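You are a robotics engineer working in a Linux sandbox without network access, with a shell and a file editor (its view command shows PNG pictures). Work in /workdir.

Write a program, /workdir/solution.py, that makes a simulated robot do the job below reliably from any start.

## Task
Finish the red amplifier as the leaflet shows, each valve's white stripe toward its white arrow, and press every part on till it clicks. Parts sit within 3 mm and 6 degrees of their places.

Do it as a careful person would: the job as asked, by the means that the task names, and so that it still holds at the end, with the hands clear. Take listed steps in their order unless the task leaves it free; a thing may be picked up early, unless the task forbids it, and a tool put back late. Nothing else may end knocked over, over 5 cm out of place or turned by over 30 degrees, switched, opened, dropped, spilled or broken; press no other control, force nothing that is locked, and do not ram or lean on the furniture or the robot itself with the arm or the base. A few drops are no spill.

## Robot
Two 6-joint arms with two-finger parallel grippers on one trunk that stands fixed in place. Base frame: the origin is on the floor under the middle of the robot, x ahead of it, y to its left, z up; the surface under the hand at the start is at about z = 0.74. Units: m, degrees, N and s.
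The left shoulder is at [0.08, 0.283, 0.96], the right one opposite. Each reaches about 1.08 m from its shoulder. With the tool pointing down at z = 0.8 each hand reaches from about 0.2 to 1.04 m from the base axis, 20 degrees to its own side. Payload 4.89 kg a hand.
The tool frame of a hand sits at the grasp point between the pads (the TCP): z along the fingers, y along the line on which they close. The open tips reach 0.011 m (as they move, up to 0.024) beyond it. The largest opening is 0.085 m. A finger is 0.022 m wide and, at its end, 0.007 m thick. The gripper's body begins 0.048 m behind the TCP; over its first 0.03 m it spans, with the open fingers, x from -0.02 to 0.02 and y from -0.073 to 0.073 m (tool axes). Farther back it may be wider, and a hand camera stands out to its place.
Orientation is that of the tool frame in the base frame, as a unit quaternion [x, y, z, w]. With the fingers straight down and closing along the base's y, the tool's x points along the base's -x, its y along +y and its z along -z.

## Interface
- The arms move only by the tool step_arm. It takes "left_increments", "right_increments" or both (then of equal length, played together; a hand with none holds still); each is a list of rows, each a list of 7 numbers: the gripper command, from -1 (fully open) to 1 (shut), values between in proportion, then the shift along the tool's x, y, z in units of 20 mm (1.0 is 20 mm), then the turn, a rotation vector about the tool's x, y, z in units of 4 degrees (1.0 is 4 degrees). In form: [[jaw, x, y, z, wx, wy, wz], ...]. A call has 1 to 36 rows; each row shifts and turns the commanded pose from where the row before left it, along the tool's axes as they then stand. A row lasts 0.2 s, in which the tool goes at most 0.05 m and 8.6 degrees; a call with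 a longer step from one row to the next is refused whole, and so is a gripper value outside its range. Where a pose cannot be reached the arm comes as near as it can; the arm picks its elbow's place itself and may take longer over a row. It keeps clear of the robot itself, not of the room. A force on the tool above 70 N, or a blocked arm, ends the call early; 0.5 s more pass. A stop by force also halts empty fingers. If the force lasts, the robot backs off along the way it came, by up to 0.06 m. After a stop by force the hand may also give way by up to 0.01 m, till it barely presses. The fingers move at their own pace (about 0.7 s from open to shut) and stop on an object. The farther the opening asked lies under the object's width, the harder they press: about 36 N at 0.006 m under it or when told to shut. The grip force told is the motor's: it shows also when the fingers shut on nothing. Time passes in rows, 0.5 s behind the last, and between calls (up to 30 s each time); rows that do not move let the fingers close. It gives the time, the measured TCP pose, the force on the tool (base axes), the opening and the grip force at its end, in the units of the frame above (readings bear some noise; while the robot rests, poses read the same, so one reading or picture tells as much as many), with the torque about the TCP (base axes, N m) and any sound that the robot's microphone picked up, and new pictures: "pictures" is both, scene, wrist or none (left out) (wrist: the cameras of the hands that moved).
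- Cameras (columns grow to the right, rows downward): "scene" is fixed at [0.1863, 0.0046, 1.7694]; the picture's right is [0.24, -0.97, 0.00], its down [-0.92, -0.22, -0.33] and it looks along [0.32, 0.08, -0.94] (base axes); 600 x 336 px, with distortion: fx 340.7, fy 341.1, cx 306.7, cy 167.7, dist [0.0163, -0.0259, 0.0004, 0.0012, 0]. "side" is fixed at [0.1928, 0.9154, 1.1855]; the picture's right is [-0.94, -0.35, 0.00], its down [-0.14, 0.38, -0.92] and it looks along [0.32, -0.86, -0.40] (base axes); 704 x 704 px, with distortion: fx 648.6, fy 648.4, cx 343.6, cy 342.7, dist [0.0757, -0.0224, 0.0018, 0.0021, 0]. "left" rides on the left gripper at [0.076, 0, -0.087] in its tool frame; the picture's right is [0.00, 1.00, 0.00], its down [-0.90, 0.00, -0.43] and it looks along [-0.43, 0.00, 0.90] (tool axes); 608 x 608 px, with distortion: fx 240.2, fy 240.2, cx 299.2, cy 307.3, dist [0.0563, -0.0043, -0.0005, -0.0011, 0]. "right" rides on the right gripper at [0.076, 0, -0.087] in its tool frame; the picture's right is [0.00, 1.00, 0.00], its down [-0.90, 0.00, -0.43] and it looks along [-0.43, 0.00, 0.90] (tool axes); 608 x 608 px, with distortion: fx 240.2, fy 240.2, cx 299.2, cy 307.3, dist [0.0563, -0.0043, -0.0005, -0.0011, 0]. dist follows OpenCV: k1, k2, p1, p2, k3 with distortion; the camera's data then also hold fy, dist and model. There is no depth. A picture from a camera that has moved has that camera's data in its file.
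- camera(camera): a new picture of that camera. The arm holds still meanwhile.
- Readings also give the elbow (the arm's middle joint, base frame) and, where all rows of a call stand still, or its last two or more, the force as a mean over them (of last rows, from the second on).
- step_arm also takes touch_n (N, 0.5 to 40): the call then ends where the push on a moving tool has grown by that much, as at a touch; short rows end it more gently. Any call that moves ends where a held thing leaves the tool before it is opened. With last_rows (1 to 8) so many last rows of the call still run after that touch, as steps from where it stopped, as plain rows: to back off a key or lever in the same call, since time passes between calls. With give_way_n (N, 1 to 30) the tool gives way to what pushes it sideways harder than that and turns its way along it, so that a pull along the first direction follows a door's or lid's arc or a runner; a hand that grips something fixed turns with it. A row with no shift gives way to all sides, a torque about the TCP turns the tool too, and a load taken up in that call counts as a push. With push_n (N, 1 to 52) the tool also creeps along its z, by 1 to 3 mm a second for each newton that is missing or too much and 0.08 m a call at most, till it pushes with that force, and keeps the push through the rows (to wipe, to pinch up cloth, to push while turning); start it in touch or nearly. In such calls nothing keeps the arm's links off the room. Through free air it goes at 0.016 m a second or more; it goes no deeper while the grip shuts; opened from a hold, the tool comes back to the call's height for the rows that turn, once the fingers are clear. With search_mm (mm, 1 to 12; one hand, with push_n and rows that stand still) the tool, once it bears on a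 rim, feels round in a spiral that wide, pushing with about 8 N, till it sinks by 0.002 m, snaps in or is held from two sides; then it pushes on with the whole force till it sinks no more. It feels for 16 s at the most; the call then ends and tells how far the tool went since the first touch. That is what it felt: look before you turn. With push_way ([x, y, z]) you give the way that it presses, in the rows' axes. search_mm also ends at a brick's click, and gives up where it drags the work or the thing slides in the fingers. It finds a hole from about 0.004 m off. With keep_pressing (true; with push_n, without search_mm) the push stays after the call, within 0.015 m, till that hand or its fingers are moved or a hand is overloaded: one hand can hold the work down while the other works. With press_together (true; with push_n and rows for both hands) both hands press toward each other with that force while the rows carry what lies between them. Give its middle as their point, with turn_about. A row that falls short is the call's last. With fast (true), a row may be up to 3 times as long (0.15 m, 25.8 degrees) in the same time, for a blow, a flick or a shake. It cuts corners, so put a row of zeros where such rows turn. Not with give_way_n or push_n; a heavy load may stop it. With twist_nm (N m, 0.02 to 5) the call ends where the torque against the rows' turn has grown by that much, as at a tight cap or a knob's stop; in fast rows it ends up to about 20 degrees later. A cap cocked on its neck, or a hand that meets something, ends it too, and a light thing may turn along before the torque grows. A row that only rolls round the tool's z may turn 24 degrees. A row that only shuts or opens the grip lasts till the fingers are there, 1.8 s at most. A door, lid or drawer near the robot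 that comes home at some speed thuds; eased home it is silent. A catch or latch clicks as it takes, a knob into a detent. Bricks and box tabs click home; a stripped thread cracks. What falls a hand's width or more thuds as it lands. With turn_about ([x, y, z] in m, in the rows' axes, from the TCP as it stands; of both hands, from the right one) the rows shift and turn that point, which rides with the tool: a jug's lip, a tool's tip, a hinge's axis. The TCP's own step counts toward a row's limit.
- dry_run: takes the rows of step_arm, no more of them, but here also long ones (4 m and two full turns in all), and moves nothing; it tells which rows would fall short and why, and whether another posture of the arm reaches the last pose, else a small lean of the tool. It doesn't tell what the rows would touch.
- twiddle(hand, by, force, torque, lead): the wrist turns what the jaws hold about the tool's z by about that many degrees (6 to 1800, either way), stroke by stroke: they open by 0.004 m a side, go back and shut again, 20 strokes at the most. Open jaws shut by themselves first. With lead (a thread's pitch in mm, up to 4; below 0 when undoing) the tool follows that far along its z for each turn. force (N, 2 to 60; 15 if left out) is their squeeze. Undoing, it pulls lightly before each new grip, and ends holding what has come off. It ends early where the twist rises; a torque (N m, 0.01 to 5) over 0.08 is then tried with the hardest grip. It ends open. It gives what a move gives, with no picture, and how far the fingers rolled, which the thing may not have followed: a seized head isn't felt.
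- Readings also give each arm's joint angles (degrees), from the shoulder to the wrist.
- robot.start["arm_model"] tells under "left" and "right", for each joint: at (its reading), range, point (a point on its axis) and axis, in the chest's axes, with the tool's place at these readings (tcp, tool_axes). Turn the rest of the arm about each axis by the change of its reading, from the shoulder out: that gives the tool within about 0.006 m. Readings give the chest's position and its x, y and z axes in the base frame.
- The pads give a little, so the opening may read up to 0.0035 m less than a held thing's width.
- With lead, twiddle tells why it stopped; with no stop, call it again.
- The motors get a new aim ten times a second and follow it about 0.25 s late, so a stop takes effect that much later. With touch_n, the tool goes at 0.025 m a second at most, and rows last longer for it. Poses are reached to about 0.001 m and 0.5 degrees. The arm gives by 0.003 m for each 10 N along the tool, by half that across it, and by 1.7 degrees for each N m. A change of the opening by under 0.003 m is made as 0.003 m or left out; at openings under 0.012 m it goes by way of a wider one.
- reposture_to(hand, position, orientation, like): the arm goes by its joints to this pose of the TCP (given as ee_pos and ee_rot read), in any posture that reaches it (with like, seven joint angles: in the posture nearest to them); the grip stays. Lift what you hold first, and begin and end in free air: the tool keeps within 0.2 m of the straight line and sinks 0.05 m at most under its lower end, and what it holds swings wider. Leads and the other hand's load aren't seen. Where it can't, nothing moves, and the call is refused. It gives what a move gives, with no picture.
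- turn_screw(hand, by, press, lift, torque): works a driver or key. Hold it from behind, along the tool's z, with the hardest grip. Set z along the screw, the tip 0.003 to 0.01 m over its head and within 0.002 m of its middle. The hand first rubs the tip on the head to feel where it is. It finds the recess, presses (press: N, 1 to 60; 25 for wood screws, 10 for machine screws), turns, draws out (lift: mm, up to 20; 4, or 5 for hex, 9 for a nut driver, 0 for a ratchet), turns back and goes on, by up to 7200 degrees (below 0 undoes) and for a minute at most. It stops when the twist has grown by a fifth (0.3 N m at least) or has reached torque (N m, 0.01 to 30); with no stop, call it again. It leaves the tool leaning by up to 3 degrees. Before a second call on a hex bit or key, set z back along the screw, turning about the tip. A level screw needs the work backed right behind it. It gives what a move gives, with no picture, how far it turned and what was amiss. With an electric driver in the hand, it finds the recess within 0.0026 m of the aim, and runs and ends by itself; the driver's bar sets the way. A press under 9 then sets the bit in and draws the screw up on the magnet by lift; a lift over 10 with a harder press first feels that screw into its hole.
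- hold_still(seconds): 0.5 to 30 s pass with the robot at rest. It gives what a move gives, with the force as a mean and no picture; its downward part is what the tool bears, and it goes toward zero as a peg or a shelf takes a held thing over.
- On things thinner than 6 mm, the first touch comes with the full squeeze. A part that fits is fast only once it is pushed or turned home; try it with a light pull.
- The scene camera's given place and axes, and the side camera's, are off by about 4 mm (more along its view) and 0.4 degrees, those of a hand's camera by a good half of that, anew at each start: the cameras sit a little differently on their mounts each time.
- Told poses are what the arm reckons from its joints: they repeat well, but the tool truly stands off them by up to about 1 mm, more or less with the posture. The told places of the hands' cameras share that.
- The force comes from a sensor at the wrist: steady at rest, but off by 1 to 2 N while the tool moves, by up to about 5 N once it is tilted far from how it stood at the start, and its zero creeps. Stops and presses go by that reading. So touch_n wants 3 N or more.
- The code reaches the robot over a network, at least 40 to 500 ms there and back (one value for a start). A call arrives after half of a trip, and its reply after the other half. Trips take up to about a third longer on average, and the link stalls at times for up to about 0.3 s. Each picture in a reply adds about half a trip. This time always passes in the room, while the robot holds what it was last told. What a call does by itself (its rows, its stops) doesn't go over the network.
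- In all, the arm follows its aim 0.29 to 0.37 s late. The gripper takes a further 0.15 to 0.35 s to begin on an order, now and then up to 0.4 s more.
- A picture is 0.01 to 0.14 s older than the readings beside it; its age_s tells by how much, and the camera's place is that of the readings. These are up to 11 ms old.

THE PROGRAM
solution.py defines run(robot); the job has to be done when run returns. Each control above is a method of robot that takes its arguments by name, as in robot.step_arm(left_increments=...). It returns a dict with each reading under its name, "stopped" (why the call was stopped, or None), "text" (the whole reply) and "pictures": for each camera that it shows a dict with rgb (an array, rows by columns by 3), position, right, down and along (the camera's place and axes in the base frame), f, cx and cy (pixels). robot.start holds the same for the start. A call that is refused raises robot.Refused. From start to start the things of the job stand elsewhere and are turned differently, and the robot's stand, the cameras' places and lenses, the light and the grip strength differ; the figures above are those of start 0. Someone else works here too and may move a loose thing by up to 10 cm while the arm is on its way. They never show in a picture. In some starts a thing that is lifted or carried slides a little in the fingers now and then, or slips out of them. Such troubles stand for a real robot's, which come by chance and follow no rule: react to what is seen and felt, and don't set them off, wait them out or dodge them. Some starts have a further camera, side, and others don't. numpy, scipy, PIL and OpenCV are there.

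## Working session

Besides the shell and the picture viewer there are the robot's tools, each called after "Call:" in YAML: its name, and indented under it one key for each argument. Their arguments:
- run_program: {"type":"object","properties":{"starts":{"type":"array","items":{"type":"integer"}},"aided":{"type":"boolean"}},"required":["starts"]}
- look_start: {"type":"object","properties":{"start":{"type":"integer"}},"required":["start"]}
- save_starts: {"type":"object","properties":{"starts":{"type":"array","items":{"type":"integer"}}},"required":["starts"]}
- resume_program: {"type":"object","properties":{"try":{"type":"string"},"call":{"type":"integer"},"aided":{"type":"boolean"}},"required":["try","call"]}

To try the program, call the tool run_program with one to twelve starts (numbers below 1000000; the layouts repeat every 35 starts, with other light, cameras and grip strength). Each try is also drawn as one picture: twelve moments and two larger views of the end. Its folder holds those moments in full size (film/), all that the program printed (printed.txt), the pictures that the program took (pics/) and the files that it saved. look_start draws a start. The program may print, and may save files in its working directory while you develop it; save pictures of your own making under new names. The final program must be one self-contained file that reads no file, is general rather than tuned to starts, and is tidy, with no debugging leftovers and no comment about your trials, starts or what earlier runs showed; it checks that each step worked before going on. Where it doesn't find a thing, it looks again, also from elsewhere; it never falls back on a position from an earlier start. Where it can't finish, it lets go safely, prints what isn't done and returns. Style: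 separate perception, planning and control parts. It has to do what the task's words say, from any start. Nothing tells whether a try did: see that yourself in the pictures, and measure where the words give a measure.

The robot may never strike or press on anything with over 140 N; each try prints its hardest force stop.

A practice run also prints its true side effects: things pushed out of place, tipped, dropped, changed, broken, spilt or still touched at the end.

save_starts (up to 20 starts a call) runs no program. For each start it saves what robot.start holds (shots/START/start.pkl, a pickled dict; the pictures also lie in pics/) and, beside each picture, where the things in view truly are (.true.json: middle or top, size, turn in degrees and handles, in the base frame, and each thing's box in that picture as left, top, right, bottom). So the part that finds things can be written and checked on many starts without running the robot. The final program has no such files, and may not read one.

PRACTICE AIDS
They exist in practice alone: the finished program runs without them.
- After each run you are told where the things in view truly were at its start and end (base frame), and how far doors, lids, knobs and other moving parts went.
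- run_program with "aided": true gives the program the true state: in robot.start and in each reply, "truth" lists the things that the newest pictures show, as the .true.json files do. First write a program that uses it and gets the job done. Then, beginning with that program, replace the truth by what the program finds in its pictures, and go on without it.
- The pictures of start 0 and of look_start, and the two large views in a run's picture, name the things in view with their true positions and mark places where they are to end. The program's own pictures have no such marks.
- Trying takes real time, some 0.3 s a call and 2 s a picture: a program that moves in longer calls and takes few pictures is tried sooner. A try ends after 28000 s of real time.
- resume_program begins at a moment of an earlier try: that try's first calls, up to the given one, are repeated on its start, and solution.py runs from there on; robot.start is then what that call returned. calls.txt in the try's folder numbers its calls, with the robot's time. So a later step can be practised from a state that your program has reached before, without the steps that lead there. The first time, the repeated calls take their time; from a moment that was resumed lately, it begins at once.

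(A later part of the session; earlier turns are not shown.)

```bash
cd /workdir/dev; cat parts_new.py; cat src/20_view.py
```

```text
def valve(name, length):
    h = length / 2
    plate = np.linspace(22 - h, h - 19, 4)
    return Shape(name, [
        ("edge", 0.22, 0.25, flanks(10.5, 8 - h, h - 8, 8)),
        ("edge", 0.54, 0.28, flanks(10.3, h - 7.5, h - 3, 2, 2.5) + flanks(7.8, h - 3, h, 2, 5.5)),
        ("edge", 0.19, 0.24, near_arcs(10, [h - 7.5], 6)),
        ("edge", 0.10, 0.43, far_arc(10.3, h - 7.5, 6)),
        ("edge", 0.18, 0.13, flanks(6.3, 19 - h, h - 16, 4)),
        ("edge", 0.26, 0.08, flanks(5.8, 1 - h, 17 - h, 3)),
        ("edge", 0.07, -0.04, flanks(2, 1 - h, 17 - h, 3)),
        ("edge", 0.35, 0.33, near_arcs(10, [7 - h], 6)),
        ("edge", 0.16, 0.09, near_arcs(6, [-h], 4)),
        ("edge", 0.39, 0.17, near_arcs(9.3, [19 - h], 4)),
        ("edge", -0.10, 0.07, near_arcs(9, plate, 2)),
        ("edge", -0.16, -0.13, flanks(10.5, h + 3, h + 16, 2) + flanks(6, h + 5, h + 16, 2)),
        ("edge", -0.18, -0.13, flanks(10.5, -h - 16, -h - 3, 2) + flanks(6, -h - 16, -h - 3, 2)),
        ("bright line", 0.27, 0.06, near_arcs(9.3, [18 - h], 6)),
        ("bright line", 0.16, 0.13, near_arcs(9.3, [h - 15], 6)),
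        ("bright line", 0.22, 0.05, flanks(5.5, 1 - h, 17 - h, 3) + flanks(2, 1 - h, 17 - h, 3)),
        ("edge", 0.06, 0.05, flanks(3.5, 19 - h, h - 8, 4)),
        ("dark line", -0.02, -0.03, line((0, 0, h), (0, 0, h + 3.5), 2)),
        ("dark line", 0.02, 0.00, flanks(3.5, 1 - h, 17 - h, 3)),
        ("dark", 0.12, 0.08, spots([3], (-4, 0, 4), plate)),
        ("dark", 0.15, 0.27, spots([2], (-5, 0, 5), (h - 6, h - 3))),
        ("dark", -0.14, -0.08, spots([0], (-3, 3), (4 - h, 9 - h, 14 - h))),
        ("dark", -0.02, -0.10, spots([0], (-17, 17), plate)),
        ("dark", -0.23, -0.08, spots([0], (-4, 4), (h + 10, -h - 7))),
        ("white", 0.21, -0.01, spots([9], (-6, -2, 2, 6), np.linspace(22 - h, h - 8, 3))),
        ("white", -0.18, -0.13, spots([0], (-17, 17), plate) + spots([0], (-4, 4), (h + 10, -h - 7))),
        ("busy", 0.21, 0.18, spots([0], (-4, 4), (4 - h, 12 - h))),
        ("busy", 0.19, 0.18, spots([0], (-4, 4), (h - 12, h - 4))),
        ("busy", 0.15, 0.09, spots([0], (-4, 4), plate)),
        ("busy", -0.12, -0.07, spots([0], (-20, 20), plate) + spots([0], (-4, 4), (h + 13, -h - 10))),
        ("tinted", -0.18, -0.01, spots([0], (-3, 3), plate)),
        ("tinted", -0.02, -0.11, spots([0], (-3, 3), (h - 7, h - 3))),
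        ("seen", -0.53, -0.42, spots([0], [0], (-h, -h / 3, h / 3, h))),
    ], radius=10.5, length=length)


def shield(name, length):
    h = length / 2
    plain = np.linspace(17 - h, h - 14, 4)
    return Shape(name, [
        ("edge", 0.43, 0.33, flanks(16, -h, h, 10)),
        ("edge", 0.50, 0.33, near_arcs(16, [h], 8)),
        ("edge", 0.09, 0.16, far_arc(16, h, 8)),
        ("edge", 0.40, 0.27, near_arcs(16, [-h], 8)),
        ("edge", 0.07, 0.10, far_arc(16, -h, 8)),
        ("edge", 0.18, 0.24, arc((0, 0, h), 5.5, 6, facing=1)),
        ("edge", -0.25, -0.04, near_arcs(16, plain, 3)),
        ("edge", 0.28, 0.06, line((15, -5, 14 - h), (15, -5, h - 11), 3) + line((15, 5, 14 - h), (15, 5, h - 11), 3)),
        ("edge", -0.30, -0.17, flanks(16, h + 3, h + 16, 2) + flanks(16, -h - 16, -h - 3, 2)),
        ("dark line", 0.45, 0.20, near_arcs(16, [12.5 - h], 6)),
        ("dark line", 0.42, 0.23, near_arcs(16, (h - 6.2, h - 9.3), 6)),
        ("dark line", -0.46, -0.14, near_arcs(16, (5 - h, 8 - h), 4)),
        ("dark line", -0.29, -0.07, near_arcs(16, [h - 14], 6)),
        ("bright line", 0.02, -0.01, near_arcs(16, [h - 7.7], 6)),
        ("pale", 0.18, 0.06, spots([15], (-6, 0, 6), np.linspace(4 - h, h - 3, 4))),
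        ("tinted", -0.11, 0.02, spots([15], (-6, 0, 6), np.linspace(4 - h, h - 3, 4))),
        ("dark", 0.11, 0.16, spots((-2, 2), [0], [h], 1)),
        ("dark", 0.11, 0.18, spots((-7, 7), (-7, 7), [-h], -1)),
        ("dark", -0.20, -0.15, spots((-7, 7), (-7, 7), [h], 1)),
        ("busy", 0.14, 0.07, spots([15], (-5, 5), (h - 8, 12 - h))),
        ("busy", 0.06, 0.03, spots([0], (-25, 25), plain)),
        ("seen", -0.62, -0.44, spots([0], (-14, 14), (-h, 0, h))),
    ], radius=16, length=length)


def knob(name, radius, colour):
    inner = (-0.45 * radius, 0.45 * radius)
    return Shape(name, [
        ("edge", 0.44, 0.40, flanks(radius, -9, 9, 5)),
        ("edge", 0.54, 0.49, near_arcs(radius, [9], 10)),
        ("edge", 0.46, 0.60, far_arc(radius, 9, 10)),
        ("edge", 0.44, 0.40, near_arcs(radius, [-9], 10)),
        ("edge", 0.14, 0.18, far_arc(radius, -9, 10)),
        ("edge", 0.13, 0.11, arc((0, 0, -9), 4, 8, facing=-1)),
        ("edge", -0.07, -0.14, arc((0, 0, 9), 4, 8, facing=1)),
        (colour, 0.23, 0.20, spots(inner, inner, [7])),
        (colour, -0.04, -0.08, spots([0.8 * radius], inner, (-4, 4))),
        ("tinted", -0.13, -0.15, spots(inner, inner, [7])),
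        ("busy", -0.17, -0.35, spots((-3, 3), (-3, 3), [9], 1)),
        ("busy", 0.00, 0.02, spots((-3, 3), (-3, 3), [-9], -1)),
        ("seen", -0.47, -0.51, spots((-radius, radius), (-radius, radius), [0])),
    ], radius=radius, length=18)


SHORT_VALVE, TALL_VALVE = valve("short valve", 49), valve("tall valve", 71)
SHORT_SHIELD, TALL_SHIELD = shield("short shield", 50), shield("tall shield", 72)
VOLUME_KNOB, TONE_KNOB = knob("volume knob", 17, "pale"), knob("tone knob", 12, "dark")
JACK = Shape("jack adapter", [
    ("edge", 0.9, 0.9, flanks(6.3, 4, 27, 6) + near_arcs(6.3, [27], 10) + far_arc(6.3, 27, 10)),
    ("edge", 0.1, 0.1, arc((0, 0, 27), 1.8, 6, facing=1)),
    ("tinted", 0.2, 0.2, spots([0], (-3, 3), (8, 16))),
], radius=6.3, length=54)
VALVES, SHIELDS, KNOBS = (SHORT_VALVE, TALL_VALVE), (SHORT_SHIELD, TALL_SHIELD), (VOLUME_KNOB, TONE_KNOB)
KIT = [SHORT_VALVE, TALL_VALVE, TALL_VALVE, SHORT_SHIELD, TALL_SHIELD, TALL_SHIELD, VOLUME_KNOB, TONE_KNOB, JACK]

# ---------------------------------------------------------------------------------------------
# Perception
# ---------------------------------------------------------------------------------------------

CLEAR_ROWS = 338    # a hand camera sees past the open fingers down to this row
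LINES = ("edge", "dark line", "bright line")
COLOURS = ("red", "wood", "tinted", "pale", "dark", "white", "brown")


class View:
    """One undistorted, white-balanced picture with its camera's pose and its edge and colour maps."""

    def __init__(self, picture, mount=np.zeros(6), rows=CLEAR_ROWS):
        self.lens = np.array([[picture["f"], 0, picture["cx"]],
                              [0, picture.get("fy", picture["f"]), picture["cy"]], [0, 0, 1]])
        axes = np.array([picture["right"], picture["down"], picture["along"]], float).T
        self.told = np.array(picture["position"], float), Rotation.from_matrix(axes).as_matrix()
        self.set_mount(mount)
        rgb = np.ascontiguousarray(picture["rgb"])
        dist = np.array(picture.get("dist", np.zeros(5)), float)
        maps = cv2.initUndistortRectifyMap(self.lens, dist, None, self.lens, (rgb.shape[1], rows), cv2.CV_32FC1)
        self.rgb = self.balance(cv2.remap(rgb.astype(np.float32), *maps, cv2.INTER_CUBIC).clip(0, 255))
        inside = cv2.remap(np.ones(rgb.shape[:2], np.float32), *maps, cv2.INTER_LINEAR) > 0.999
        self.valid = cv2.erode(np.float32(inside), np.ones((7, 7)), borderValue=0)
        self.layers = {}

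    def set_mount(self, mount):
        """Correct the told pose by a shift (m) and a turn (rad) in the camera's own axes."""
        eye, axes = self.told
        self.eye = eye + axes @ mount[:3]
        self.axes = axes @ Rotation.from_rotvec(mount[3:]).as_matrix()
        self.matrix = self.lens @ self.axes.T

    @staticmethod
    def balance(rgb):
        """Scale the channels so that the commonest pale colour, the table's, is a middle grey."""
        small = cv2.resize(rgb, None, fx=0.25, fy=0.25, interpolation=cv2.INTER_AREA).reshape(-1, 3) + 1
        tint = np.log(small[:, ::2] / small[:, 1:2])
        pale = (small[:, 1] > 50) & (small.max(1) < 240)
        centre = np.zeros(2)
        for radius in (0.25, 0.15, 0.08, 0.05):
            near = pale & (np.linalg.norm(tint - centre, axis=1) < radius)
            if near.sum() < 50:
                return rgb
            centre = np.median(tint[near], axis=0)
        gain = 150 / np.clip(np.percentile(small[near, 1], 70), 80, 200)
        even = rgb * np.float32(gain * np.exp([-centre[0], 0, -centre[1]]))
        glare = np.clip((rgb - 235) / 15, 0, 1)
        return even + glare * (even.max(-1, keepdims=True) - even)

    def without(self, things):
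        """This view with the parts of the picture that show the given things blanked out."""
        rows, columns = np.mgrid[1.5:self.valid.shape[0]:4, 1.5:self.valid.shape[1]:4]
        points = self.cast(columns + 1j * rows, TABLE + MM)
        back, free = unit(self.eye - points), np.ones(rows.shape, bool)
        for _ in range(8):
            gap = clearance(points, things)
            free &= gap > 3 * MM
            points += back * np.clip(gap, 8 * MM, 0.04)[..., None]
        view = copy(self)
        view.valid = self.valid * (cv2.resize(np.float32(free), self.valid.shape[::-1]) > 0.5)
        view.layers = {"slope": self.layer("slope")}
        return view

    def project(self, points):
        """Pixels of points, as complex numbers: column + 1j * row."""
        q = (points - self.eye) @ self.matrix.T
        depth = np.maximum(q[..., 2], 1e-3)
        return (q[..., 0] + 1j * q[..., 1]) / depth

    def cast(self, pixels, height):
        """Where the rays through pixels meet the level plane at a height."""
        ray = np.stack([pixels.real, pixels.imag, np.ones(np.shape(pixels))], -1) @ np.linalg.inv(self.matrix).T
        return self.eye + ray * ((height - self.eye[2]) / np.minimum(ray[..., 2], -1e-3))[..., None]

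    def read(self, layer, pixels):
        """A layer's values at pixels; zero outside the picture."""
        image = self.layer(layer)
        flat = np.ravel(pixels).astype(np.complex64)
        grid = np.resize(flat, (flat.size // 1024 + 1, 1024)).view(np.float32).reshape(-1, 1024, 2)
        values = cv2.remap(image, grid, None, cv2.INTER_LINEAR)
        return values.reshape(-1, *image.shape[2:])[:flat.size].reshape(np.shape(pixels) + image.shape[2:])

    def layer(self, name):
        if name not in self.layers:
            kind, *arguments = name if isinstance(name, tuple) else (name,)
            image = self.colour(kind) if kind in COLOURS else getattr(self, "make_" + kind.replace(" ", "_"))(*arguments)
            self.layers[name] = np.float32(image * (self.valid[..., None] if image.ndim == 3 else self.valid))
        return self.layers[name]

    def make_seen(self):
        return self.valid

    def make_slope(self):
        """Gradient of lightness and of two tints, in units of the picture's grain: 3 x (dx, dy)."""
        r, g, b = np.log(self.rgb + 25).transpose(2, 0, 1)
        slopes = []
        for channel, blur, floor in (((r + 2 * g + b) / 4, 0.7, 0.012), (r - g, 1.1, 0.012), (g - b, 1.1, 0.012)):
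            smooth = cv2.GaussianBlur(channel, (0, 0), blur)
            dx, dy = cv2.Scharr(smooth, -1, 1, 0) / 32, cv2.Scharr(smooth, -1, 0, 1) / 32
            grain = np.median(np.hypot(dx, dy)[self.valid > 0])
            slopes += [d / np.hypot(floor, 2.5 * grain) for d in (dx, dy)]
        return np.dstack(slopes)

    def make_edge(self):
        """Thinned edges as vectors of doubled angle, of length 0 (faint) to 1 (plain)."""
        slope = self.layer("slope")
        doubled = ((slope[..., 0::2] + 1j * slope[..., 1::2]) ** 2).sum(-1)
        size = np.abs(doubled) + 1e-6
        across = np.sqrt(doubled / size)
        columns, rows = np.meshgrid(*(np.arange(n, dtype=np.float32) for n in size.shape[::-1]))
        beside = [cv2.remap(size, columns + k * across.real, rows + k * across.imag, cv2.INTER_LINEAR)
                  for k in (-1.5, 1.5)]
        crest = np.clip(2 * (size - np.maximum(*beside)) / size + 0.5, 0, 1)
        sharp = np.maximum(size - np.minimum(*beside), 0)
        edge = doubled / size * crest * sharp / (sharp + 1)
        return np.dstack([edge.real, edge.imag])

    def make_dark_line(self, sign=1):
        """Thin dark lines, in the same form as the edges."""
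        dx, dy = sign * self.layer("slope")[..., :2].transpose(2, 0, 1)
        xx, yy, xy = (cv2.Scharr(d, -1, *order) / 32 for d, order in ((dx, (1, 0)), (dy, (0, 1)), (dx, (0, 1))))
        doubled = xx - yy + 2j * xy
        depth = np.maximum(np.minimum(np.abs(doubled), xx + yy) - 0.5 * np.hypot(dx, dy), 0) ** 2
        lines = doubled / (np.abs(doubled) + 1e-6) * depth / (depth + 0.5)
        return np.dstack([lines.real, lines.imag])

    def make_bright_line(self):
        return self.make_dark_line(-1)

    def make_blurred(self, kind, blur):
        marks = cv2.GaussianBlur(self.layer(kind), (0, 0), blur) * np.hypot(1, 1.5 * blur)
        return marks / np.maximum(np.linalg.norm(marks, axis=-1, keepdims=True), 1)

    def make_busy(self):
        return cv2.GaussianBlur(np.linalg.norm(self.layer(("blurred", "edge", 1.0)), axis=-1) ** 2, (0, 0), 2)

    def colour(self, name):
        """How well each pixel has the colour of that name, from 0 to 1."""
        r, g, b = np.log(cv2.GaussianBlur(self.rgb, (0, 0), 0.8) + 10).transpose(2, 0, 1)

        def above(value, low, high):
            return np.clip((value - low) / (high - low), 0, 1)

        tinted = above(np.hypot(r - g, g - b), 0.1, 0.22)
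        return {"red": lambda: above(r - g, 0.1, 0.3) * above(r - g - 2 * np.abs(g - b), 0, 0.15),
                "wood": lambda: above(g - b, 0.09, 0.18) * above(r - g, -0.1, -0.04) * above(g - b - r + g, -0.1, 0),
                "white": lambda: (1 - tinted) * above(g - cv2.blur(g, (41, 41)), 0.1, 0.35),
                "brown": lambda: above(r - b, 0.1, 0.25) * above(-r, -4.9, -4.7) * above(g - b, 0, 0.05),
                "tinted": lambda: tinted,
                "pale": lambda: (1 - tinted) * above(g, 4.2, 4.6),
                "dark": lambda: above(-np.maximum(r, g), -4.9, -4.3)}[name]()
```

```bash
cd /workdir/dev; cat src/22_match.py src/24_parts.py
```

```text
@dataclass(eq=False)
class Thing(Placed):
    """A shape at a place. For a round part only the z axis of the rotation counts."""
    shape: Shape
    centre: np.ndarray
    rotation: np.ndarray
    score: float = 0.0

    def distance(self, points):
        """Signed distance of points from the thing's solid body."""
        p = self.local(points)
        if self.shape.radius:
            return box_distance(np.stack([np.hypot(p[..., 0], p[..., 1]) - self.shape.radius,
                                          np.abs(p[..., 2]) - self.shape.length / 2], -1))
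        return np.min([box_distance(np.maximum(box[:, 0] - p, p - box[:, 1])) for box in self.shape.boxes], axis=0)


class Patch:
    """An area of a level grid, as a solid that stands `height` over the table."""

    def __init__(self, grid, area, height):
        self.corner, self.step, self.top = grid[0, 0, :2], grid[1, 0, 0] - grid[0, 0, 0], TABLE + height
        self.gap = np.where(area, 0.5 - distance_transform_edt(area), distance_transform_edt(~area) - 0.5) * self.step
        self.gap += not area.any()

    def distance(self, points):
        cells = np.moveaxis((points[..., :2] - self.corner) / self.step, -1, 0)
        gap = map_coordinates(self.gap, cells.reshape(2, -1), order=1, mode="nearest").reshape(cells.shape[1:])
        return box_distance(np.stack([gap, points[..., 2] - self.top], -1))


def box_distance(excess):
    return np.linalg.norm(np.maximum(excess, 0), axis=-1) + np.minimum(excess.max(-1), 0)


def clearance(points, things):
    return np.min([np.full(np.shape(points)[:-1], 1.0)] + [thing.distance(points) for thing in things], axis=0)


BLURS = np.array([0.6, 1.0, 1.6, 2.5, 4.0, 6.0])


def match(shape, views, centres, rotations, slack, stride=1):
    """How well the views bear out each of a stack of poses, with marks allowed to be `slack` off."""
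    total, sight = np.zeros(len(centres)), np.zeros(len(centres))
    for view in views:
        index = np.flatnonzero(view.read("seen", view.project(centres)) + (not shape.radius))
        for chunk in np.array_split(index, len(index) // 4000 + 1) if len(index) else []:
            score, trust = match_view(shape, view, centres[chunk], rotations[chunk], slack, stride)
            total[chunk] += trust * score
            sight[chunk] += trust
    return total / (sight + (0.6 if shape.radius else 0.3))


def match_view(shape, view, centres, rotations, slack, stride):
    """Scores of poses in one view, and the trust that this view deserves for each."""
    offset = view.eye - centres
    distance = np.linalg.norm(offset, axis=1)
    axes = frame(rotations[:, :, 2], offset + 1e-6) if shape.radius else rotations
    matrix, origin = np.float32(view.matrix @ axes), np.float32(-offset @ view.matrix.T)
    eye = np.float32(np.einsum("ni,nij->nj", offset, axes))
    blur = BLURS[np.argmin(np.abs(np.log(BLURS * np.median(distance) / (slack * view.lens[0, 0]))))]

    def pixels_of(points):
        x, y, z = (matrix[:, k] @ np.float32(points.T) + origin[:, k, None] for k in range(3))
        return (x + 1j * y) / np.maximum(z, 1e-3)

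    sight = np.float32(unit(eye))
    scores = seen = 0
    for layer, samples in shape.cues.items():
        every = stride if len(samples) > 8 * stride else 1
        points, tangents, facing, weights = np.split(samples[every // 2::every], [3, 6, 7], axis=1)
        pixels = pixels_of(points)
        if layer in LINES:
            x, y, z = (matrix[:, k] @ tangents.T for k in range(3))
            along = (x + 1j * y - pixels * z) ** 2
            marks = view.read(("blurred", layer, blur), pixels)
            values = -(marks[..., 0] * along.real + marks[..., 1] * along.imag) / (np.abs(along) + 1e-9)
            values *= np.sqrt(np.maximum(1 - (sight @ tangents.T) ** 2, 0))
        else:
            values = view.read(layer, pixels)
        scores += every * (values * (eye[:, 2:] * facing.T >= points[:, 2] * facing.T)) @ weights
        if layer == "edge":
            seen = view.read("seen", pixels).mean(1)
    end_on = sight[:, 2] ** 2
    trust = np.maximum(2.5 * seen - 1.5, 0) if shape.radius else seen    # a part counts only where most of it shows
    return (scores[:, 0] * (1 - end_on) + scores[:, 1] * end_on) / np.maximum(seen, 0.1), trust ** 2 / distance


def refine(things, views, spread, sway, rounds=12, slack=None, free=False):
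    """Improve poses of one shape by a narrowing random search.

    They shift by about `spread` and turn by about `sway`: on the level, or if `free` in every way.
    """
    shape, count, tries = things[0].shape, len(things), 60 if free else 30
    centres, rotations = np.array([t.centre for t in things]), np.array([t.rotation for t in things])
    random = np.random.default_rng(0)
    for scale in np.geomspace(1, 0.12, rounds):
        shift, twist = random.normal(size=(2, count, tries, 3)) * scale
        shift[:, 0] = twist[:, 0] = 0
        if not free:
            shift[..., 2] = twist[..., :2] = 0
        tried = centres[:, None] + shift * spread
        turned = Rotation.from_rotvec(twist.reshape(-1, 3) * sway, degrees=True).as_matrix()
        turned = turned.reshape(count, tries, 3, 3) @ rotations[:, None]
        scores = match(shape, views, tried.reshape(-1, 3), turned.reshape(-1, 3, 3),
                       max(spread * scale * 0.8, slack or 0.5 * MM)).reshape(count, tries)
        best = np.arange(count), scores.argmax(1)
        centres, rotations = tried[best], turned[best]
    return [Thing(shape, c, r, s) for c, r, s in zip(centres, rotations, scores[best])]


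def best_apart(scores, centres, count, gap):
    """Indices of the best few poses that lie at least `gap` from each other."""
    scores, chosen = np.array(scores, float), []
    while len(chosen) < count and np.isfinite(scores).any():
        chosen.append(int(scores.argmax()))
        scores[np.linalg.norm(centres - centres[chosen[-1]], axis=-1) < gap] = -np.inf
    return chosen


def level_grid(step, height, middle=(0.6, 0.0), half=(0.45, 0.75)):
    xs, ys = (np.arange(m - h, m + h, step) for m, h in zip(middle, half))
    return np.stack([*np.meshgrid(xs, ys, indexing="ij"), np.full((len(xs), len(ys)), height)], -1)


def top_map(views, layer, grid):
    """A layer's mean over the views, as it lies on a level grid."""
    pixels = [view.project(grid) for view in views]
    seen = sum(view.read("seen", p) for view, p in zip(views, pixels))
    return sum(view.read(layer, p) for view, p in zip(views, pixels)) / np.maximum(seen, 0.5)


def find_floor(views):
    """The area beyond the table: the table is the rectangle with the most pale top and the least brown floor in it."""
    step = 5 * MM
    grid = level_grid(step, TABLE)
    floorlike = top_map(views, "brown", grid) - 0.4 * top_map(views, "pale", grid) - 0.1 * top_map(views, "seen", grid)

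    def outside(bearing):
        depths = [np.int32((2 + grid @ direction(bearing + 90 * side)) / step + 0.5) for side in range(4)]
        cuts = np.array([depth < np.median(depth[floorlike < -0.3]) - 0.1 / step for depth in depths])
        for side in [0, 1, 2, 3] * 2:
            cuts[side] = False
            gains = np.cumsum(np.bincount(depths[side].ravel(), (floorlike * ~cuts.any(0)).ravel()))
            cuts[side] = (depths[side] <= gains.argmax()) & (gains.max() > 100)
        return cuts.any(0)

    return Patch(grid, max(map(outside, range(90)), key=lambda area: floorlike[area].sum()), 0)


def find_clutter(views):
    """Other work that stands on the table, from views in which all known things are blanked out."""
    grid = level_grid(6 * MM, TABLE)
    area = np.uint8(top_map(views, "tinted", grid + 0.01 * UP) > 0.5)
    for operation, size in ((cv2.MORPH_OPEN, 3), (cv2.MORPH_CLOSE, 7), (cv2.MORPH_OPEN, 11)):
        area = cv2.morphologyEx(area, operation, np.ones((size, size)))
    return Patch(grid, area > 0, 0.04)


def find_fixture(shape, views, floor, colour, height, size, known=()):
    """The best pose of an upright thing, sought around the free squares that have most of its colour."""
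    step = 0.012
    grid = level_grid(step, TABLE)
    share = top_map(views, colour, grid + height * UP) * (clearance(grid, known) > 0.02)
    share *= floor.distance(grid) > 0
    share, grid = cv2.blur(share, (round(size / step) | 1,) * 2).ravel(), grid.reshape(-1, 3)
    peaks = grid[best_apart(share, grid, 6 if known else 2, size)]
    places = grid[np.linalg.norm(grid[:, None] - peaks, axis=-1).min(1) < 0.045]
    yaws = turn(UP, np.arange(0, 360, 10.0))
    centres, rotations = np.repeat(places, len(yaws), 0), np.tile(yaws, (len(places), 1, 1))

    def oddness(centre, rotation):    # the kit stands around the amplifier, and the leaflet faces it
        away = centre - known[0].centre if known else np.zeros(3)
        faces_away = (shape is LEAFLET) * (dot(away, rotation[..., 1]) < 0)
        return 3 * np.maximum(np.linalg.norm(away, axis=-1) - 0.36, 0) + faces_away

    scores = match(shape, views, centres, rotations, 8 * MM, 3) - oddness(centres, rotations)
    seeds = best_apart(scores, np.hstack([centres, 0.1 * rotations[:, :, 0]]), 10, 0.03)
    found = refine([Thing(shape, centres[i], rotations[i]) for i in seeds], views, 7 * MM, 4, slack=2 * MM)
    return max(found, key=lambda thing: thing.score - oddness(thing.centre, thing.rotation))


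def snap_to_edges(view, points, tangents, reach):
    """For edge samples: the nearest like edge within `reach` pixels, the normal and the edge's strength."""
    pixels = view.project(points)
    normal = 1j * (view.project(points + 1e-4 * tangents) - pixels)
    normal /= np.abs(normal) + 1e-12
    steps = np.arange(-reach - 0.5, reach + 0.6, 0.5)
    slope = view.read("slope", pixels[:, None] + steps * normal[:, None])
    along = (slope[..., 0::2] + 1j * slope[..., 1::2]) / normal[:, None, None]
    size = np.sqrt(np.maximum(np.sum(along.real ** 2 - along.imag ** 2, -1), 0))
    before, middle, after = size[:, :-2], size[:, 1:-1], size[:, 2:]
    strength = middle / (middle + 2) * (middle > before) * (middle >= after)
    pick = np.arange(len(points)), np.argmax(strength * np.exp(-0.5 * (steps[1:-1] / reach) ** 2), 1)
    vertex = 0.25 * (before - after)[pick] / np.minimum((before - 2 * middle + after)[pick], -1e-6)
    return pixels + (steps[1:-1][pick[1]] + vertex.clip(-0.5, 0.5)) * normal, normal, strength[pick]


def fit_amplifier(amplifier, views, calibrate=False):
    """Fit the amplifier's pose to its edges; if asked, also the camera's seat on its mount."""
    points, tangents = np.split(AMPLIFIER.cues["edge"][:, :6], 2, axis=1)
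    scale = np.array([MM, MM, 2 * MM] + [np.radians(0.1)] * 3)

    def posed(x):
        if calibrate:
            for view in views:
                view.set_mount(x[3:] * scale)
        return Thing(AMPLIFIER, amplifier.centre + [x[0] * MM, x[1] * MM, 0], turn(UP, x[2]) @ amplifier.rotation)

    x = np.zeros(9 if calibrate else 3)
    guesses = [refine([amplifier], [view] if calibrate else views, 4 * MM, 1)[0] for view in views[:None if calibrate else 1]]
    for reach in (3, 2.5, 2, 1.5, 1.5):
        snaps = [snap_to_edges(view, guess.at(points), tangents @ guess.rotation.T, reach)
                 for view, guess in zip(views, guesses * len(views))]

        def misfit(x):
            placed = posed(x).at(points)
            gaps = np.concatenate([((view.project(placed) - found) / normal).real * strength
                                   for view, (found, normal, strength) in zip(views, snaps)])
            return np.append(gaps / (1 + (gaps / (0.25 * reach)) ** 2) ** 0.35, 0.2 * x[3:])

        x = least_squares(misfit, x, max_nfev=20).x
        guesses = [posed(x)]
    thing = posed(x)
    thing.score = match(AMPLIFIER, views, thing.centre[None], thing.rotation[None], 0.7 * MM)[0]
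    return thing, x[3:] * scale[:len(x) - 3]


def resting_height(shape, centres, axes, boards):
    """How high the centres of round parts lie when they are lowered onto the table and the boards."""
    h, r = shape.length / 2, shape.radius
    skin = [[*(r * direction(a))[:2], z] for a in (0, 45, -45, 90, -90, 180) for z in np.linspace(-h, h, 5)]
    offsets = np.array(skin) @ frame(axes, ASKEW * MM - UP).transpose(0, 2, 1)
    floor = np.full(offsets.shape[:2], TABLE)
    for thing in boards:
        _, x, _, y, _, top = thing.shape.boxes[0].ravel()
        p = np.abs(thing.local(centres[:, None] + offsets))
        floor[(p[..., 0] < x) & (p[..., 1] < y)] = TABLE + top
    return np.max(floor - offsets[..., 2], axis=1)


def stances(shape, places, boards):
    """The poses in which a round part may rest over the places: lying or propped, upright, and tilted."""
    around = np.arange(0, 360, 45.0 if shape in KNOBS else 15.0)
    ways = [(around, (90, 74, 106) if shape in SHIELDS else [90]), ([0], [0])] + [(around, [30])] * (shape in KNOBS)
    for bearings, leans in ways:
        centres = np.repeat(places, len(bearings), 0)
        axes = np.array([direction(np.tile(bearings, len(places)), lean) for lean in leans])
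        heights = np.array([resting_height(shape, centres, leaning, boards) for leaning in axes])
        centres[:, 2] = heights.min(0)
        if leans == [0]:
            centres[:, 2] = upright_height(shape, centres[:, 2] - shape.length / 2)
        yield centres, frame(axes[heights.argmin(0), np.arange(len(centres))], ASKEW)


def upright_height(shape, ground):
    """How high an upright part's centre is over ground of a height: valves and the jack stand in holes."""
    if shape is JACK:
        return ground * 0 + TABLE + 39 * MM
    return ground + shape.length / 2 - 7 * MM * (shape in VALVES) * (ground > TABLE + MM)


def part_candidates(shape, views, places, boards, count=12):
    """Likely poses of a round part whose middle lies over one of the places."""
    found = []
    for centres, rotations in stances(shape, places, boards):
        scores = match(shape, views, centres, rotations, 2.5 * MM, 2)
        seeds = best_apart(scores, np.hstack([centres, 0.03 * rotations[:, :, 2]]), count, 0.016)
        found += refine([Thing(shape, centres[i], rotations[i]) for i in seeds], views, 2.5 * MM, 7, 5, 1.5 * MM, free=True)
    found.sort(key=lambda part: -part.score)
    return polish(found[:count] + [flipped(part) for part in found[:count // 2] if abs(part.axis[2]) < 0.7], views)


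def flipped(part):
    return replace(part, rotation=part.rotation * [1, -1, -1])


def polish(parts, views):
    return refine(parts, views, 1.5 * MM, 3 if parts[0].shape.length > 0.03 else 7, 8, 0.9 * MM, free=True)


def at_rest(part, views, boards):
    """The part laid level or stood upright on the table or a board, if the views allow that."""
    grounds = TABLE + np.array([0] + [board.shape.boxes[0, 2, 1] for board in boards if board.distance(part.centre) < 0.045])
    if abs(part.axis[2]) < 0.2:
        axis, heights = unit(part.axis * [1, 1, 0]), grounds + part.shape.radius
    elif abs(part.axis[2]) > 0.96:
        axis, heights = UP * np.sign(part.axis[2]), upright_height(part.shape, grounds)
    else:
        return part
    seeds = [Thing(part.shape, np.append(part.centre[:2], height), frame(axis, ASKEW)) for height in heights]
    rested = max(refine(seeds, views, 1.2 * MM, 2, 8, 0.9 * MM), key=lambda seed: seed.score)
    return replace(rested, score=max(rested.score, part.score)) if rested.score > 0.75 * part.score else part


def overlap(a, b):
    """Whether two round parts would have to share room."""
    core = a.at(np.linspace(-1, 1, 7)[:, None] * UP * max(a.shape.length / 2 - a.shape.radius * 0.7, 0))
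    return b.distance(core).min() < 0.5 * a.shape.radius


def choose_parts(candidates, wanted):
    """The best set of candidates, at most one for each wanted shape, of which no two overlap."""
    candidates = sorted(candidates, key=lambda part: -part.score)
    clash = [[a is b or overlap(a, b) or overlap(b, a) for b in candidates] for a in candidates]
    beams = [(0.0, ())]
    for shape in wanted:
        beams += [(total + part.score * (part.shape.length + 0.2), chosen + (i,)) for total, chosen in beams
                  for i, part in enumerate(candidates) if part.shape is shape and not any(clash[i][j] for j in chosen)]
        beams = sorted({(round(total, 9), tuple(sorted(chosen))) for total, chosen in beams}, reverse=True)[:300]
    return [candidates[i] for i in beams[0][1]]


def busy_places(views, middle, half, solid):
    """Places on the table near `middle` where the views show edges and no solid thing stands."""
    grid = level_grid(5 * MM, TABLE + 0.02, middle[:2], (half, half))
    busy = cv2.blur(np.maximum(top_map(views, "busy", grid), top_map(views, "busy", grid + 0.02 * UP)), (5, 5))
    return grid[(busy > 0.08) & (clearance(grid, solid) > 6 * MM)
                & (np.linalg.norm((grid - middle)[..., :2], axis=-1) < half)]
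```

```bash
cd /workdir/dev; cat src/30_body.py src/32_grasp.py src/50_arm.py
```

```text
# ---------------------------------------------------------------------------------------------
# Planning
# ---------------------------------------------------------------------------------------------

CAMERA = np.array([0.0757, 0.0, -0.087])    # in the tool frame
FULLY_OPEN = 0.085
DOWN = frame(-UP, [-1, 0, 0])


def wrist_of(hand, centre, axis):
    """The wrist's centre seen from the arm's base, the arm's heading, and the axes of joints 2 and 5."""
    wrist = centre - 0.242 * axis - [0.06, 0.42 * SIDE[hand], 0.96]
    radius = np.maximum(np.hypot(wrist[..., 0], wrist[..., 1]), 0.134)
    heading = bearing_of(wrist) + SIDE[hand] * np.degrees(np.arcsin(0.134 / radius))
    hinge = direction(heading + 90)
    return wrist, heading, hinge, unit(np.cross(axis, hinge))


def posture(hand, pose):
    """For tool poses: the elbow's bend, the wrist's bend, the tool's roll, and points along the forearm."""
    wrist, heading, hinge, knuckle = wrist_of(hand, pose.centre, pose.axis)
    end = wrist - 0.1 * knuckle
    out, up = dot(end, direction(heading)), end[..., 2]
    bend = np.arccos(np.clip((out ** 2 + up ** 2 - 0.425 ** 2 - 0.392 ** 2) / (2 * 0.425 * 0.392), -1, 1))
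    lean = np.arctan2(out, up) - np.arctan2(0.392 * np.sin(bend), 0.425 + 0.392 * np.cos(bend))
    elbow = 0.425 * direction(heading, np.degrees(lean))
    x = pose.rotation[..., 0]
    roll = SIDE[hand] * np.arctan2(dot(np.cross(knuckle, x), pose.axis), -dot(knuckle, x))
    inner = direction(heading) * out[..., None] + UP * up[..., None]
    links = np.stack([wrist, end, inner, 0.75 * inner + 0.25 * elbow, (inner + elbow) / 2], -2)
    return (np.degrees(bend), angle_between(-SIDE[hand] * pose.axis, hinge), np.degrees(roll),
            links + [0.06, 0.42 * SIDE[hand], 0.96])


def reach_margin(hand, pose):
    """By how many degrees the arm stays within the useful range of its joints."""
    elbow, wrist, roll, _ = posture(hand, pose)
    return np.min([elbow - 12, 152 - elbow, wrist - 20, 160 - wrist, 173 - np.abs(roll)], axis=0)


def glide(hand, start, goal, step=0.045, sweep=8.0):
    """Poses along a straight line from start to goal, on which the last joint turns evenly."""
    first, last = posture(hand, start)[2], posture(hand, goal)[2]
    for count in range(int(np.linalg.norm(goal.centre - start.centre) / step) + 1, 200):
        t = np.linspace(0, 1, count + 1)
        centres = start.centre + t[:, None] * (goal.centre - start.centre)
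        axes = unit(start.axis + t[:, None] * (goal.axis - start.axis))
        rotations = frame(axes, -wrist_of(hand, centres, axes)[3]) @ turn(UP, -SIDE[hand] * (first + t * (last - first)))
        if np.degrees(Rotation.from_matrix(rotations[:-1].mT @ rotations[1:]).magnitude().max()) < sweep:
            break
    return Pose(centres[1:], rotations[1:])


def tip_reach(opening):
    """How far the fingertips stand beyond the TCP."""
    return np.sqrt(0.0575 ** 2 - (opening / 2 - 0.0057) ** 2) - 0.033


@lru_cache
def finger_balls(opening):
    """The fingers' ends as small balls (x, y, z, radius) in the tool frame."""
    balls = [(x, y, -z, 1) for x in (-10, -5, 0, 5, 10) for y in (1, 6) for z in (1, 6)]
    balls += [(x, 3.5, -z, 3.5) for x in (-7.5, 0, 7.5) for z in (12, 19, 26, 33)]
    balls += [(x, 10, -z, 4) for x in (-3, 3) for z in (11, 18, 25, 32)]
    balls += [(x, y, -44, 8) for x in (-7, 7) for y in (10, 25)]
    balls = np.array(balls) * MM + [0, opening / 2, tip_reach(opening), 0]
    return np.vstack([balls, balls * [1, -1, 1, 1]])


BODY_BALLS = MM * np.array(
    [(x, y, z, 11) for x in (-9, 9) for y, z in product((-64, -43, -21, 0, 21, 43, 64), (-59, -76))]
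    + [(0, y, -40, 17) for y in (-52, 52)] + [(0, 0, z, 42) for z in (-105, -135, -165, -195)]
    + [(x, y, -100, 21) for x in (55, 82) for y in (-8, 8)])


def gripper_balls(opening):
    return np.vstack([finger_balls(round(opening, 4)), BODY_BALLS])


def part_balls(part):
    """Balls that fill a round part."""
    radius = min(part.shape.radius, part.shape.length / 2)
    points = part.at(np.linspace(-1, 1, 5)[:, None] * UP * (part.shape.length / 2 - 0.7 * radius))
    return np.column_stack([points, np.full(5, part.shape.radius)])


class Balls:
    """Balls as an obstacle."""

    def __init__(self, pose, balls):
        self.centres, self.radii = pose.at(balls[:, :3]), balls[:, 3]

    def distance(self, points):
        return np.min([np.linalg.norm(points - c, axis=-1) - r for c, r in zip(self.centres, self.radii)], axis=0)


def room(poses, balls, things):
    """The least gap between balls that ride on the poses and the things or the table."""
    points = poses.at(balls[:, :3])
    return np.min(np.minimum(clearance(points, things), points[..., 2] - TABLE) - balls[:, 3], axis=-1)


def arm_room(hand, poses, things):
    """The least gap between the wrist and forearm and the things or the table."""
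    links = posture(hand, poses)[3]
    return np.min(np.minimum(clearance(links, things), links[..., 2] - TABLE), axis=-1) - 0.07


def plan_routes(hand, start, goal, balls, things):
    """Ways from start to goal that keep clear, as lists of waypoints: the straight one, then ever higher ones."""
    need = min(0.015, 0.7 * room(start, balls, things), 0.7 * room(goal, balls, things)) - MM
    routes = [[goal]]
    for height in (0.9, 0.97, 1.04, 1.11):
        above = [pose.shifted(UP * max(height - pose.centre[2], 0)) for pose in (start, goal)]
        middle = (above[0].centre + above[1].centre) / 2
        routes += [[*above, goal], [above[0], Pose(np.array([0.45, *middle[1:]]), goal.rotation), above[1], goal]]
    for route in routes:
        legs = [glide(hand, a, b, 0.015) for a, b in zip([start] + route, route)]
        if all(room(leg, balls, things).min() > need and arm_room(hand, leg, things).min() > 0 for leg in legs):
            yield route


@dataclass
class Grasp:
    pose: Pose
    opening: float
    merit: float
    firm: bool    # deep enough to carry the part


def top_grip(shape):
    """How far down from its head a part is best gripped, and how far at the least."""
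    best, least = {SHORT_VALVE: (23, 18), TALL_VALVE: (32, 20), SHORT_SHIELD: (22, 14), TALL_SHIELD: (30, 14),
                   JACK: (16, 11)}.get(shape, (13, 8))
    return best * MM, least * MM


def tool_on(shape, spin, pitch, along, depth):
    """Tool poses in a round part's frame. Pitch 0 comes from the head, 90 from the side that spin names.

    The fingers' middle line meets the part's axis at `along`, and their tips end `depth` past that point.
    """
    z, y = -direction(spin, pitch), direction(np.add(spin, 90))
    centre = np.multiply.outer(along, UP) + z * np.asarray(depth - tip_reach(2 * shape.radius))[..., None]
    return Pose(centre, frame(z, np.cross(y, z)))


def grasp_choices(part):
    """Rows of (spin, pitch, along, depth, worth) for tool_on: from the end that is up, or else from the side."""
    shape = part.shape
    h, (best, least) = shape.length / 2, top_grip(shape)
    if abs(part.axis[2]) > 0.65:
        if part.axis[2] < 0:
            best, least = np.clip(shape.length - least - 2 * MM, 7 * MM, 0.03), 7 * MM
        return np.array([(spin, 90 - 90 * np.sign(part.axis[2]), h * np.sign(part.axis[2]), depth, 6 * depth / best)
                         for spin in range(0, 180, 15) for depth in np.linspace(least, best, 4)])
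    rows, foot = [], -h + 7 * MM * (shape in VALVES)
    for spin, pitch, depth in product((0, 10, -10, 18, -18, 25, -25, 31, -31), (90, 72, 108, 125),
                                      np.array([9, 7, 5, 3, 1, 0]) * MM):
        sine, slant = np.sin(np.radians(pitch)), abs(np.tan(np.radians(pitch - 90)))
        ahead = 11 * MM / sine + slant * (depth if pitch > 90 else shape.radius + 8 * MM)    # of the pad, headward
        for free in np.linspace(least, min(best + 0.012, shape.length - 9 * MM), 5) + 2 * MM:
            along = h - free - ahead
            touch = min(along + 11 * MM / sine, h) - max(along - 11 * MM / sine, foot)
            if touch > min(12 * MM, 0.35 * shape.length):
                rows.append((spin, pitch, along, depth, 0.8 * min(depth / MM, 6) + 2 * min(free / best, 1)
                             + 0.1 * touch / MM - 0.03 * abs(pitch - 90) - 0.02 * abs(spin)))
    return np.array(rows)


def plan_grasps(hand, part, fixtures, parts):
    """Grasps of a part that keep clear of everything else, the best first."""
    spin, pitch, along, depth, worth = np.tile(grasp_choices(part), (2, 1)).T
    poses = Pose(part.centre, frame(part.axis, UP + MM * ASKEW)) @ tool_on(part.shape, spin, pitch, along, depth)
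    poses = poses.rolled(np.repeat([0.0, 180.0], len(spin) // 2))
    fixtures, parts = ([thing for thing in things if thing is not part and thing.distance(part.centre) < span]
                       for things, span in ((fixtures, 0.5), (parts, 0.12)))
    reach = np.minimum(reach_margin(hand, poses), reach_margin(hand, poses.ahead(-0.1)))
    body = np.minimum(room(poses, BODY_BALLS, fixtures + parts) - 2 * MM, arm_room(hand, poses, fixtures))
    worth += 0.1 * np.minimum(reach, 15) - 0.02 * angle_between(poses.axis, -UP) + 0.5 * poses.rotation[:, :, 0] @ part.axis
    index = np.flatnonzero((reach > 0) & (body > 0))
    poses, width, grasps = poses[index], 2 * part.shape.radius, []

    def finger_room(opening, back):
        balls, way = finger_balls(opening), poses.ahead(-back)
        near = [thing for thing in fixtures if thing.distance(part.centre) < 0.12]
        return np.minimum(room(way, balls, near), room(way, balls, parts) + 0.7 * MM)

    shut = np.minimum(finger_room(width, 0), body[index])
    for play in np.array([16, 10, 6]) * MM:
        gap = np.min([shut] + [finger_room(width + play, back) for back in (0, 0.012, 0.03)], axis=0)
        merit = worth[index] + 1.5 * np.minimum(gap / MM, 2) + 0.3 * np.minimum(gap / MM, 6) + 0.15 * play / MM
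        grasps += [Grasp(poses[i], width + play, merit[i], depth[index[i]] > 2.5 * MM) for i in np.flatnonzero(gap > 0.2 * MM)]
    return sorted(grasps, key=lambda grasp: -grasp.merit)


def is_upright(held):
    """Whether a part sits in the fingers as it is to be fitted: along the tool, head in."""
    return held.axis[2] < -0.9


def plan_top_grasp(held):
    """How the other hand takes over a held part: from the head, closing across the holder's fingers.

    It is given in the holder's tool frame, as its two turns.
    """
    shape = held.shape
    part = Pose(held.centre, frame(held.axis, np.cross([0, 1, 0], held.axis)))
    fingers = finger_balls(2 * shape.radius)
    points = part.local(fingers[:, :3])
    near = np.abs(points[:, 0]) < shape.radius + 0.02
    depth = min(top_grip(shape)[0], shape.length / 2 - np.max(points[near, 2] + fingers[near, 3]) - 2 * MM)
    return [part @ tool_on(shape, spin, 0, shape.length / 2, depth) for spin in (90, -90)], depth


def meeting_places(top_hand):
    """Poses in free air for a part on which both hands work, the handiest first.

    Its head leans toward the hand that is to grip it there, and its x axis points to the other hand.
    """
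    side = SIDE[top_hand]
    for lean, swing, z, x, y in product((45, 25, 65, 90), (0, 25, -25), (0.96, 1.04), (0.48, 0.4, 0.58), (0, 0.1, -0.1)):
        yield Pose(np.array([x, y, z]), turn(UP, swing) @ frame(direction(90 * side, lean), [0, -side, 0.01]))


def viewing_pose(target, toward, distance, bearing):
    """The tool pose whose camera sees a target from a direction, in the middle of its clear field."""
    rotation = frame(-np.asarray(toward), bearing)
    return Pose(target + unit(toward) * distance - rotation @ CAMERA, rotation)


# ---------------------------------------------------------------------------------------------
# Control
# ---------------------------------------------------------------------------------------------

class Setback(Exception):
    """A step did not work out; it may be tried again."""


class Arm:
    """One arm with its gripper and camera. Every move starts from the pose that was last measured."""

    def __init__(self, robot, hand):
        self.robot, self.hand, self.reply = robot, hand, robot.start
        self.opening = FULLY_OPEN if self.read("grasp_force") < 5 else 0.0
        self.mount = np.zeros(6)
        self.held = None    # the part in the fingers, placed in the tool frame
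        self.clicks = 0

    def read(self, name):
        return np.array(self.reply[f"{self.hand}_{name}"], float)

    @property
    def pose(self):
        return Pose(self.read("ee_pos"), Rotation.from_quat(self.read("ee_rot")).as_matrix())

    @property
    def width(self):
        return float(np.clip(self.read("gripper_width"), 0, FULLY_OPEN))

    @property
    def push(self):
        """The force with which the tool presses along its z."""
        return -dot(self.read("ft_force"), self.pose.axis)

    @property
    def balls(self):
        return np.vstack([gripper_balls(self.width), *([part_balls(self.held)] if self.held else [])])

    def rows(self, poses):
        jaw, rows = 1 - 2 * self.opening / FULLY_OPEN, []
        for before, after in zip([self.pose, *poses], poses):
            step = before.inverse() @ after
            rows.append([jaw, *step.centre / 0.02, *Rotation.from_matrix(step.rotation).as_rotvec(degrees=True) / 4])
        return np.array(rows).tolist()

    def play(self, poses, **options):
        """Go through poses; tell whether the robot stopped early."""
        rows = self.rows(list(poses))
        for first in range(0, len(rows), 36):
            self.reply = self.robot.step_arm(**{f"{self.hand}_increments": rows[first:first + 36]}, **options)
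            self.clicks += any(sound in str(self.reply.get("heard")) for sound in ("snap", "click"))
            if self.reply["stopped"]:
                return True
        return False

    def can_follow(self, waypoints):
        poses = [pose for a, b in zip([self.pose, *waypoints], waypoints) for pose in glide(self.hand, a, b, 0.12, 30)]
        try:
            answer = self.robot.dry_run(**{f"{self.hand}_increments": self.rows(poses)})
        except self.robot.Refused:
            return False
        return "fall short" not in answer["text"]

    def move(self, *waypoints, step=0.045):
        """Go through free air."""
        stopped = self.play([pose for a, b in zip([self.pose, *waypoints], waypoints) for pose in glide(self.hand, a, b, step)])
        if stopped or np.linalg.norm(self.pose.centre - waypoints[-1].centre) > 0.012:
            raise Setback(f"the {self.hand} arm did not get through: {self.reply['stopped']}")

    def settle(self, goal):
        """Go to a pose nearby and take out what error is left."""
        for _ in range(3):
            error = self.pose.inverse() @ goal
            if np.linalg.norm(error.centre) < 0.25 * MM and Rotation.from_matrix(error.rotation).magnitude() < 0.004:
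                return
            self.move(goal, step=0.02)

    def feel(self, goal, force=4.0, step=0.004):
        """Go toward a pose; tell whether the tool touched something on the way."""
        return self.play(glide(self.hand, self.pose, goal, step), touch_n=force)

    def grip(self, opening):
        self.opening = float(np.clip(opening, 0, FULLY_OPEN))
        self.play([self.pose])

    def look(self, rows=CLEAR_ROWS):
        return View(self.robot.camera(camera=self.hand)["pictures"][self.hand], self.mount, rows)
```

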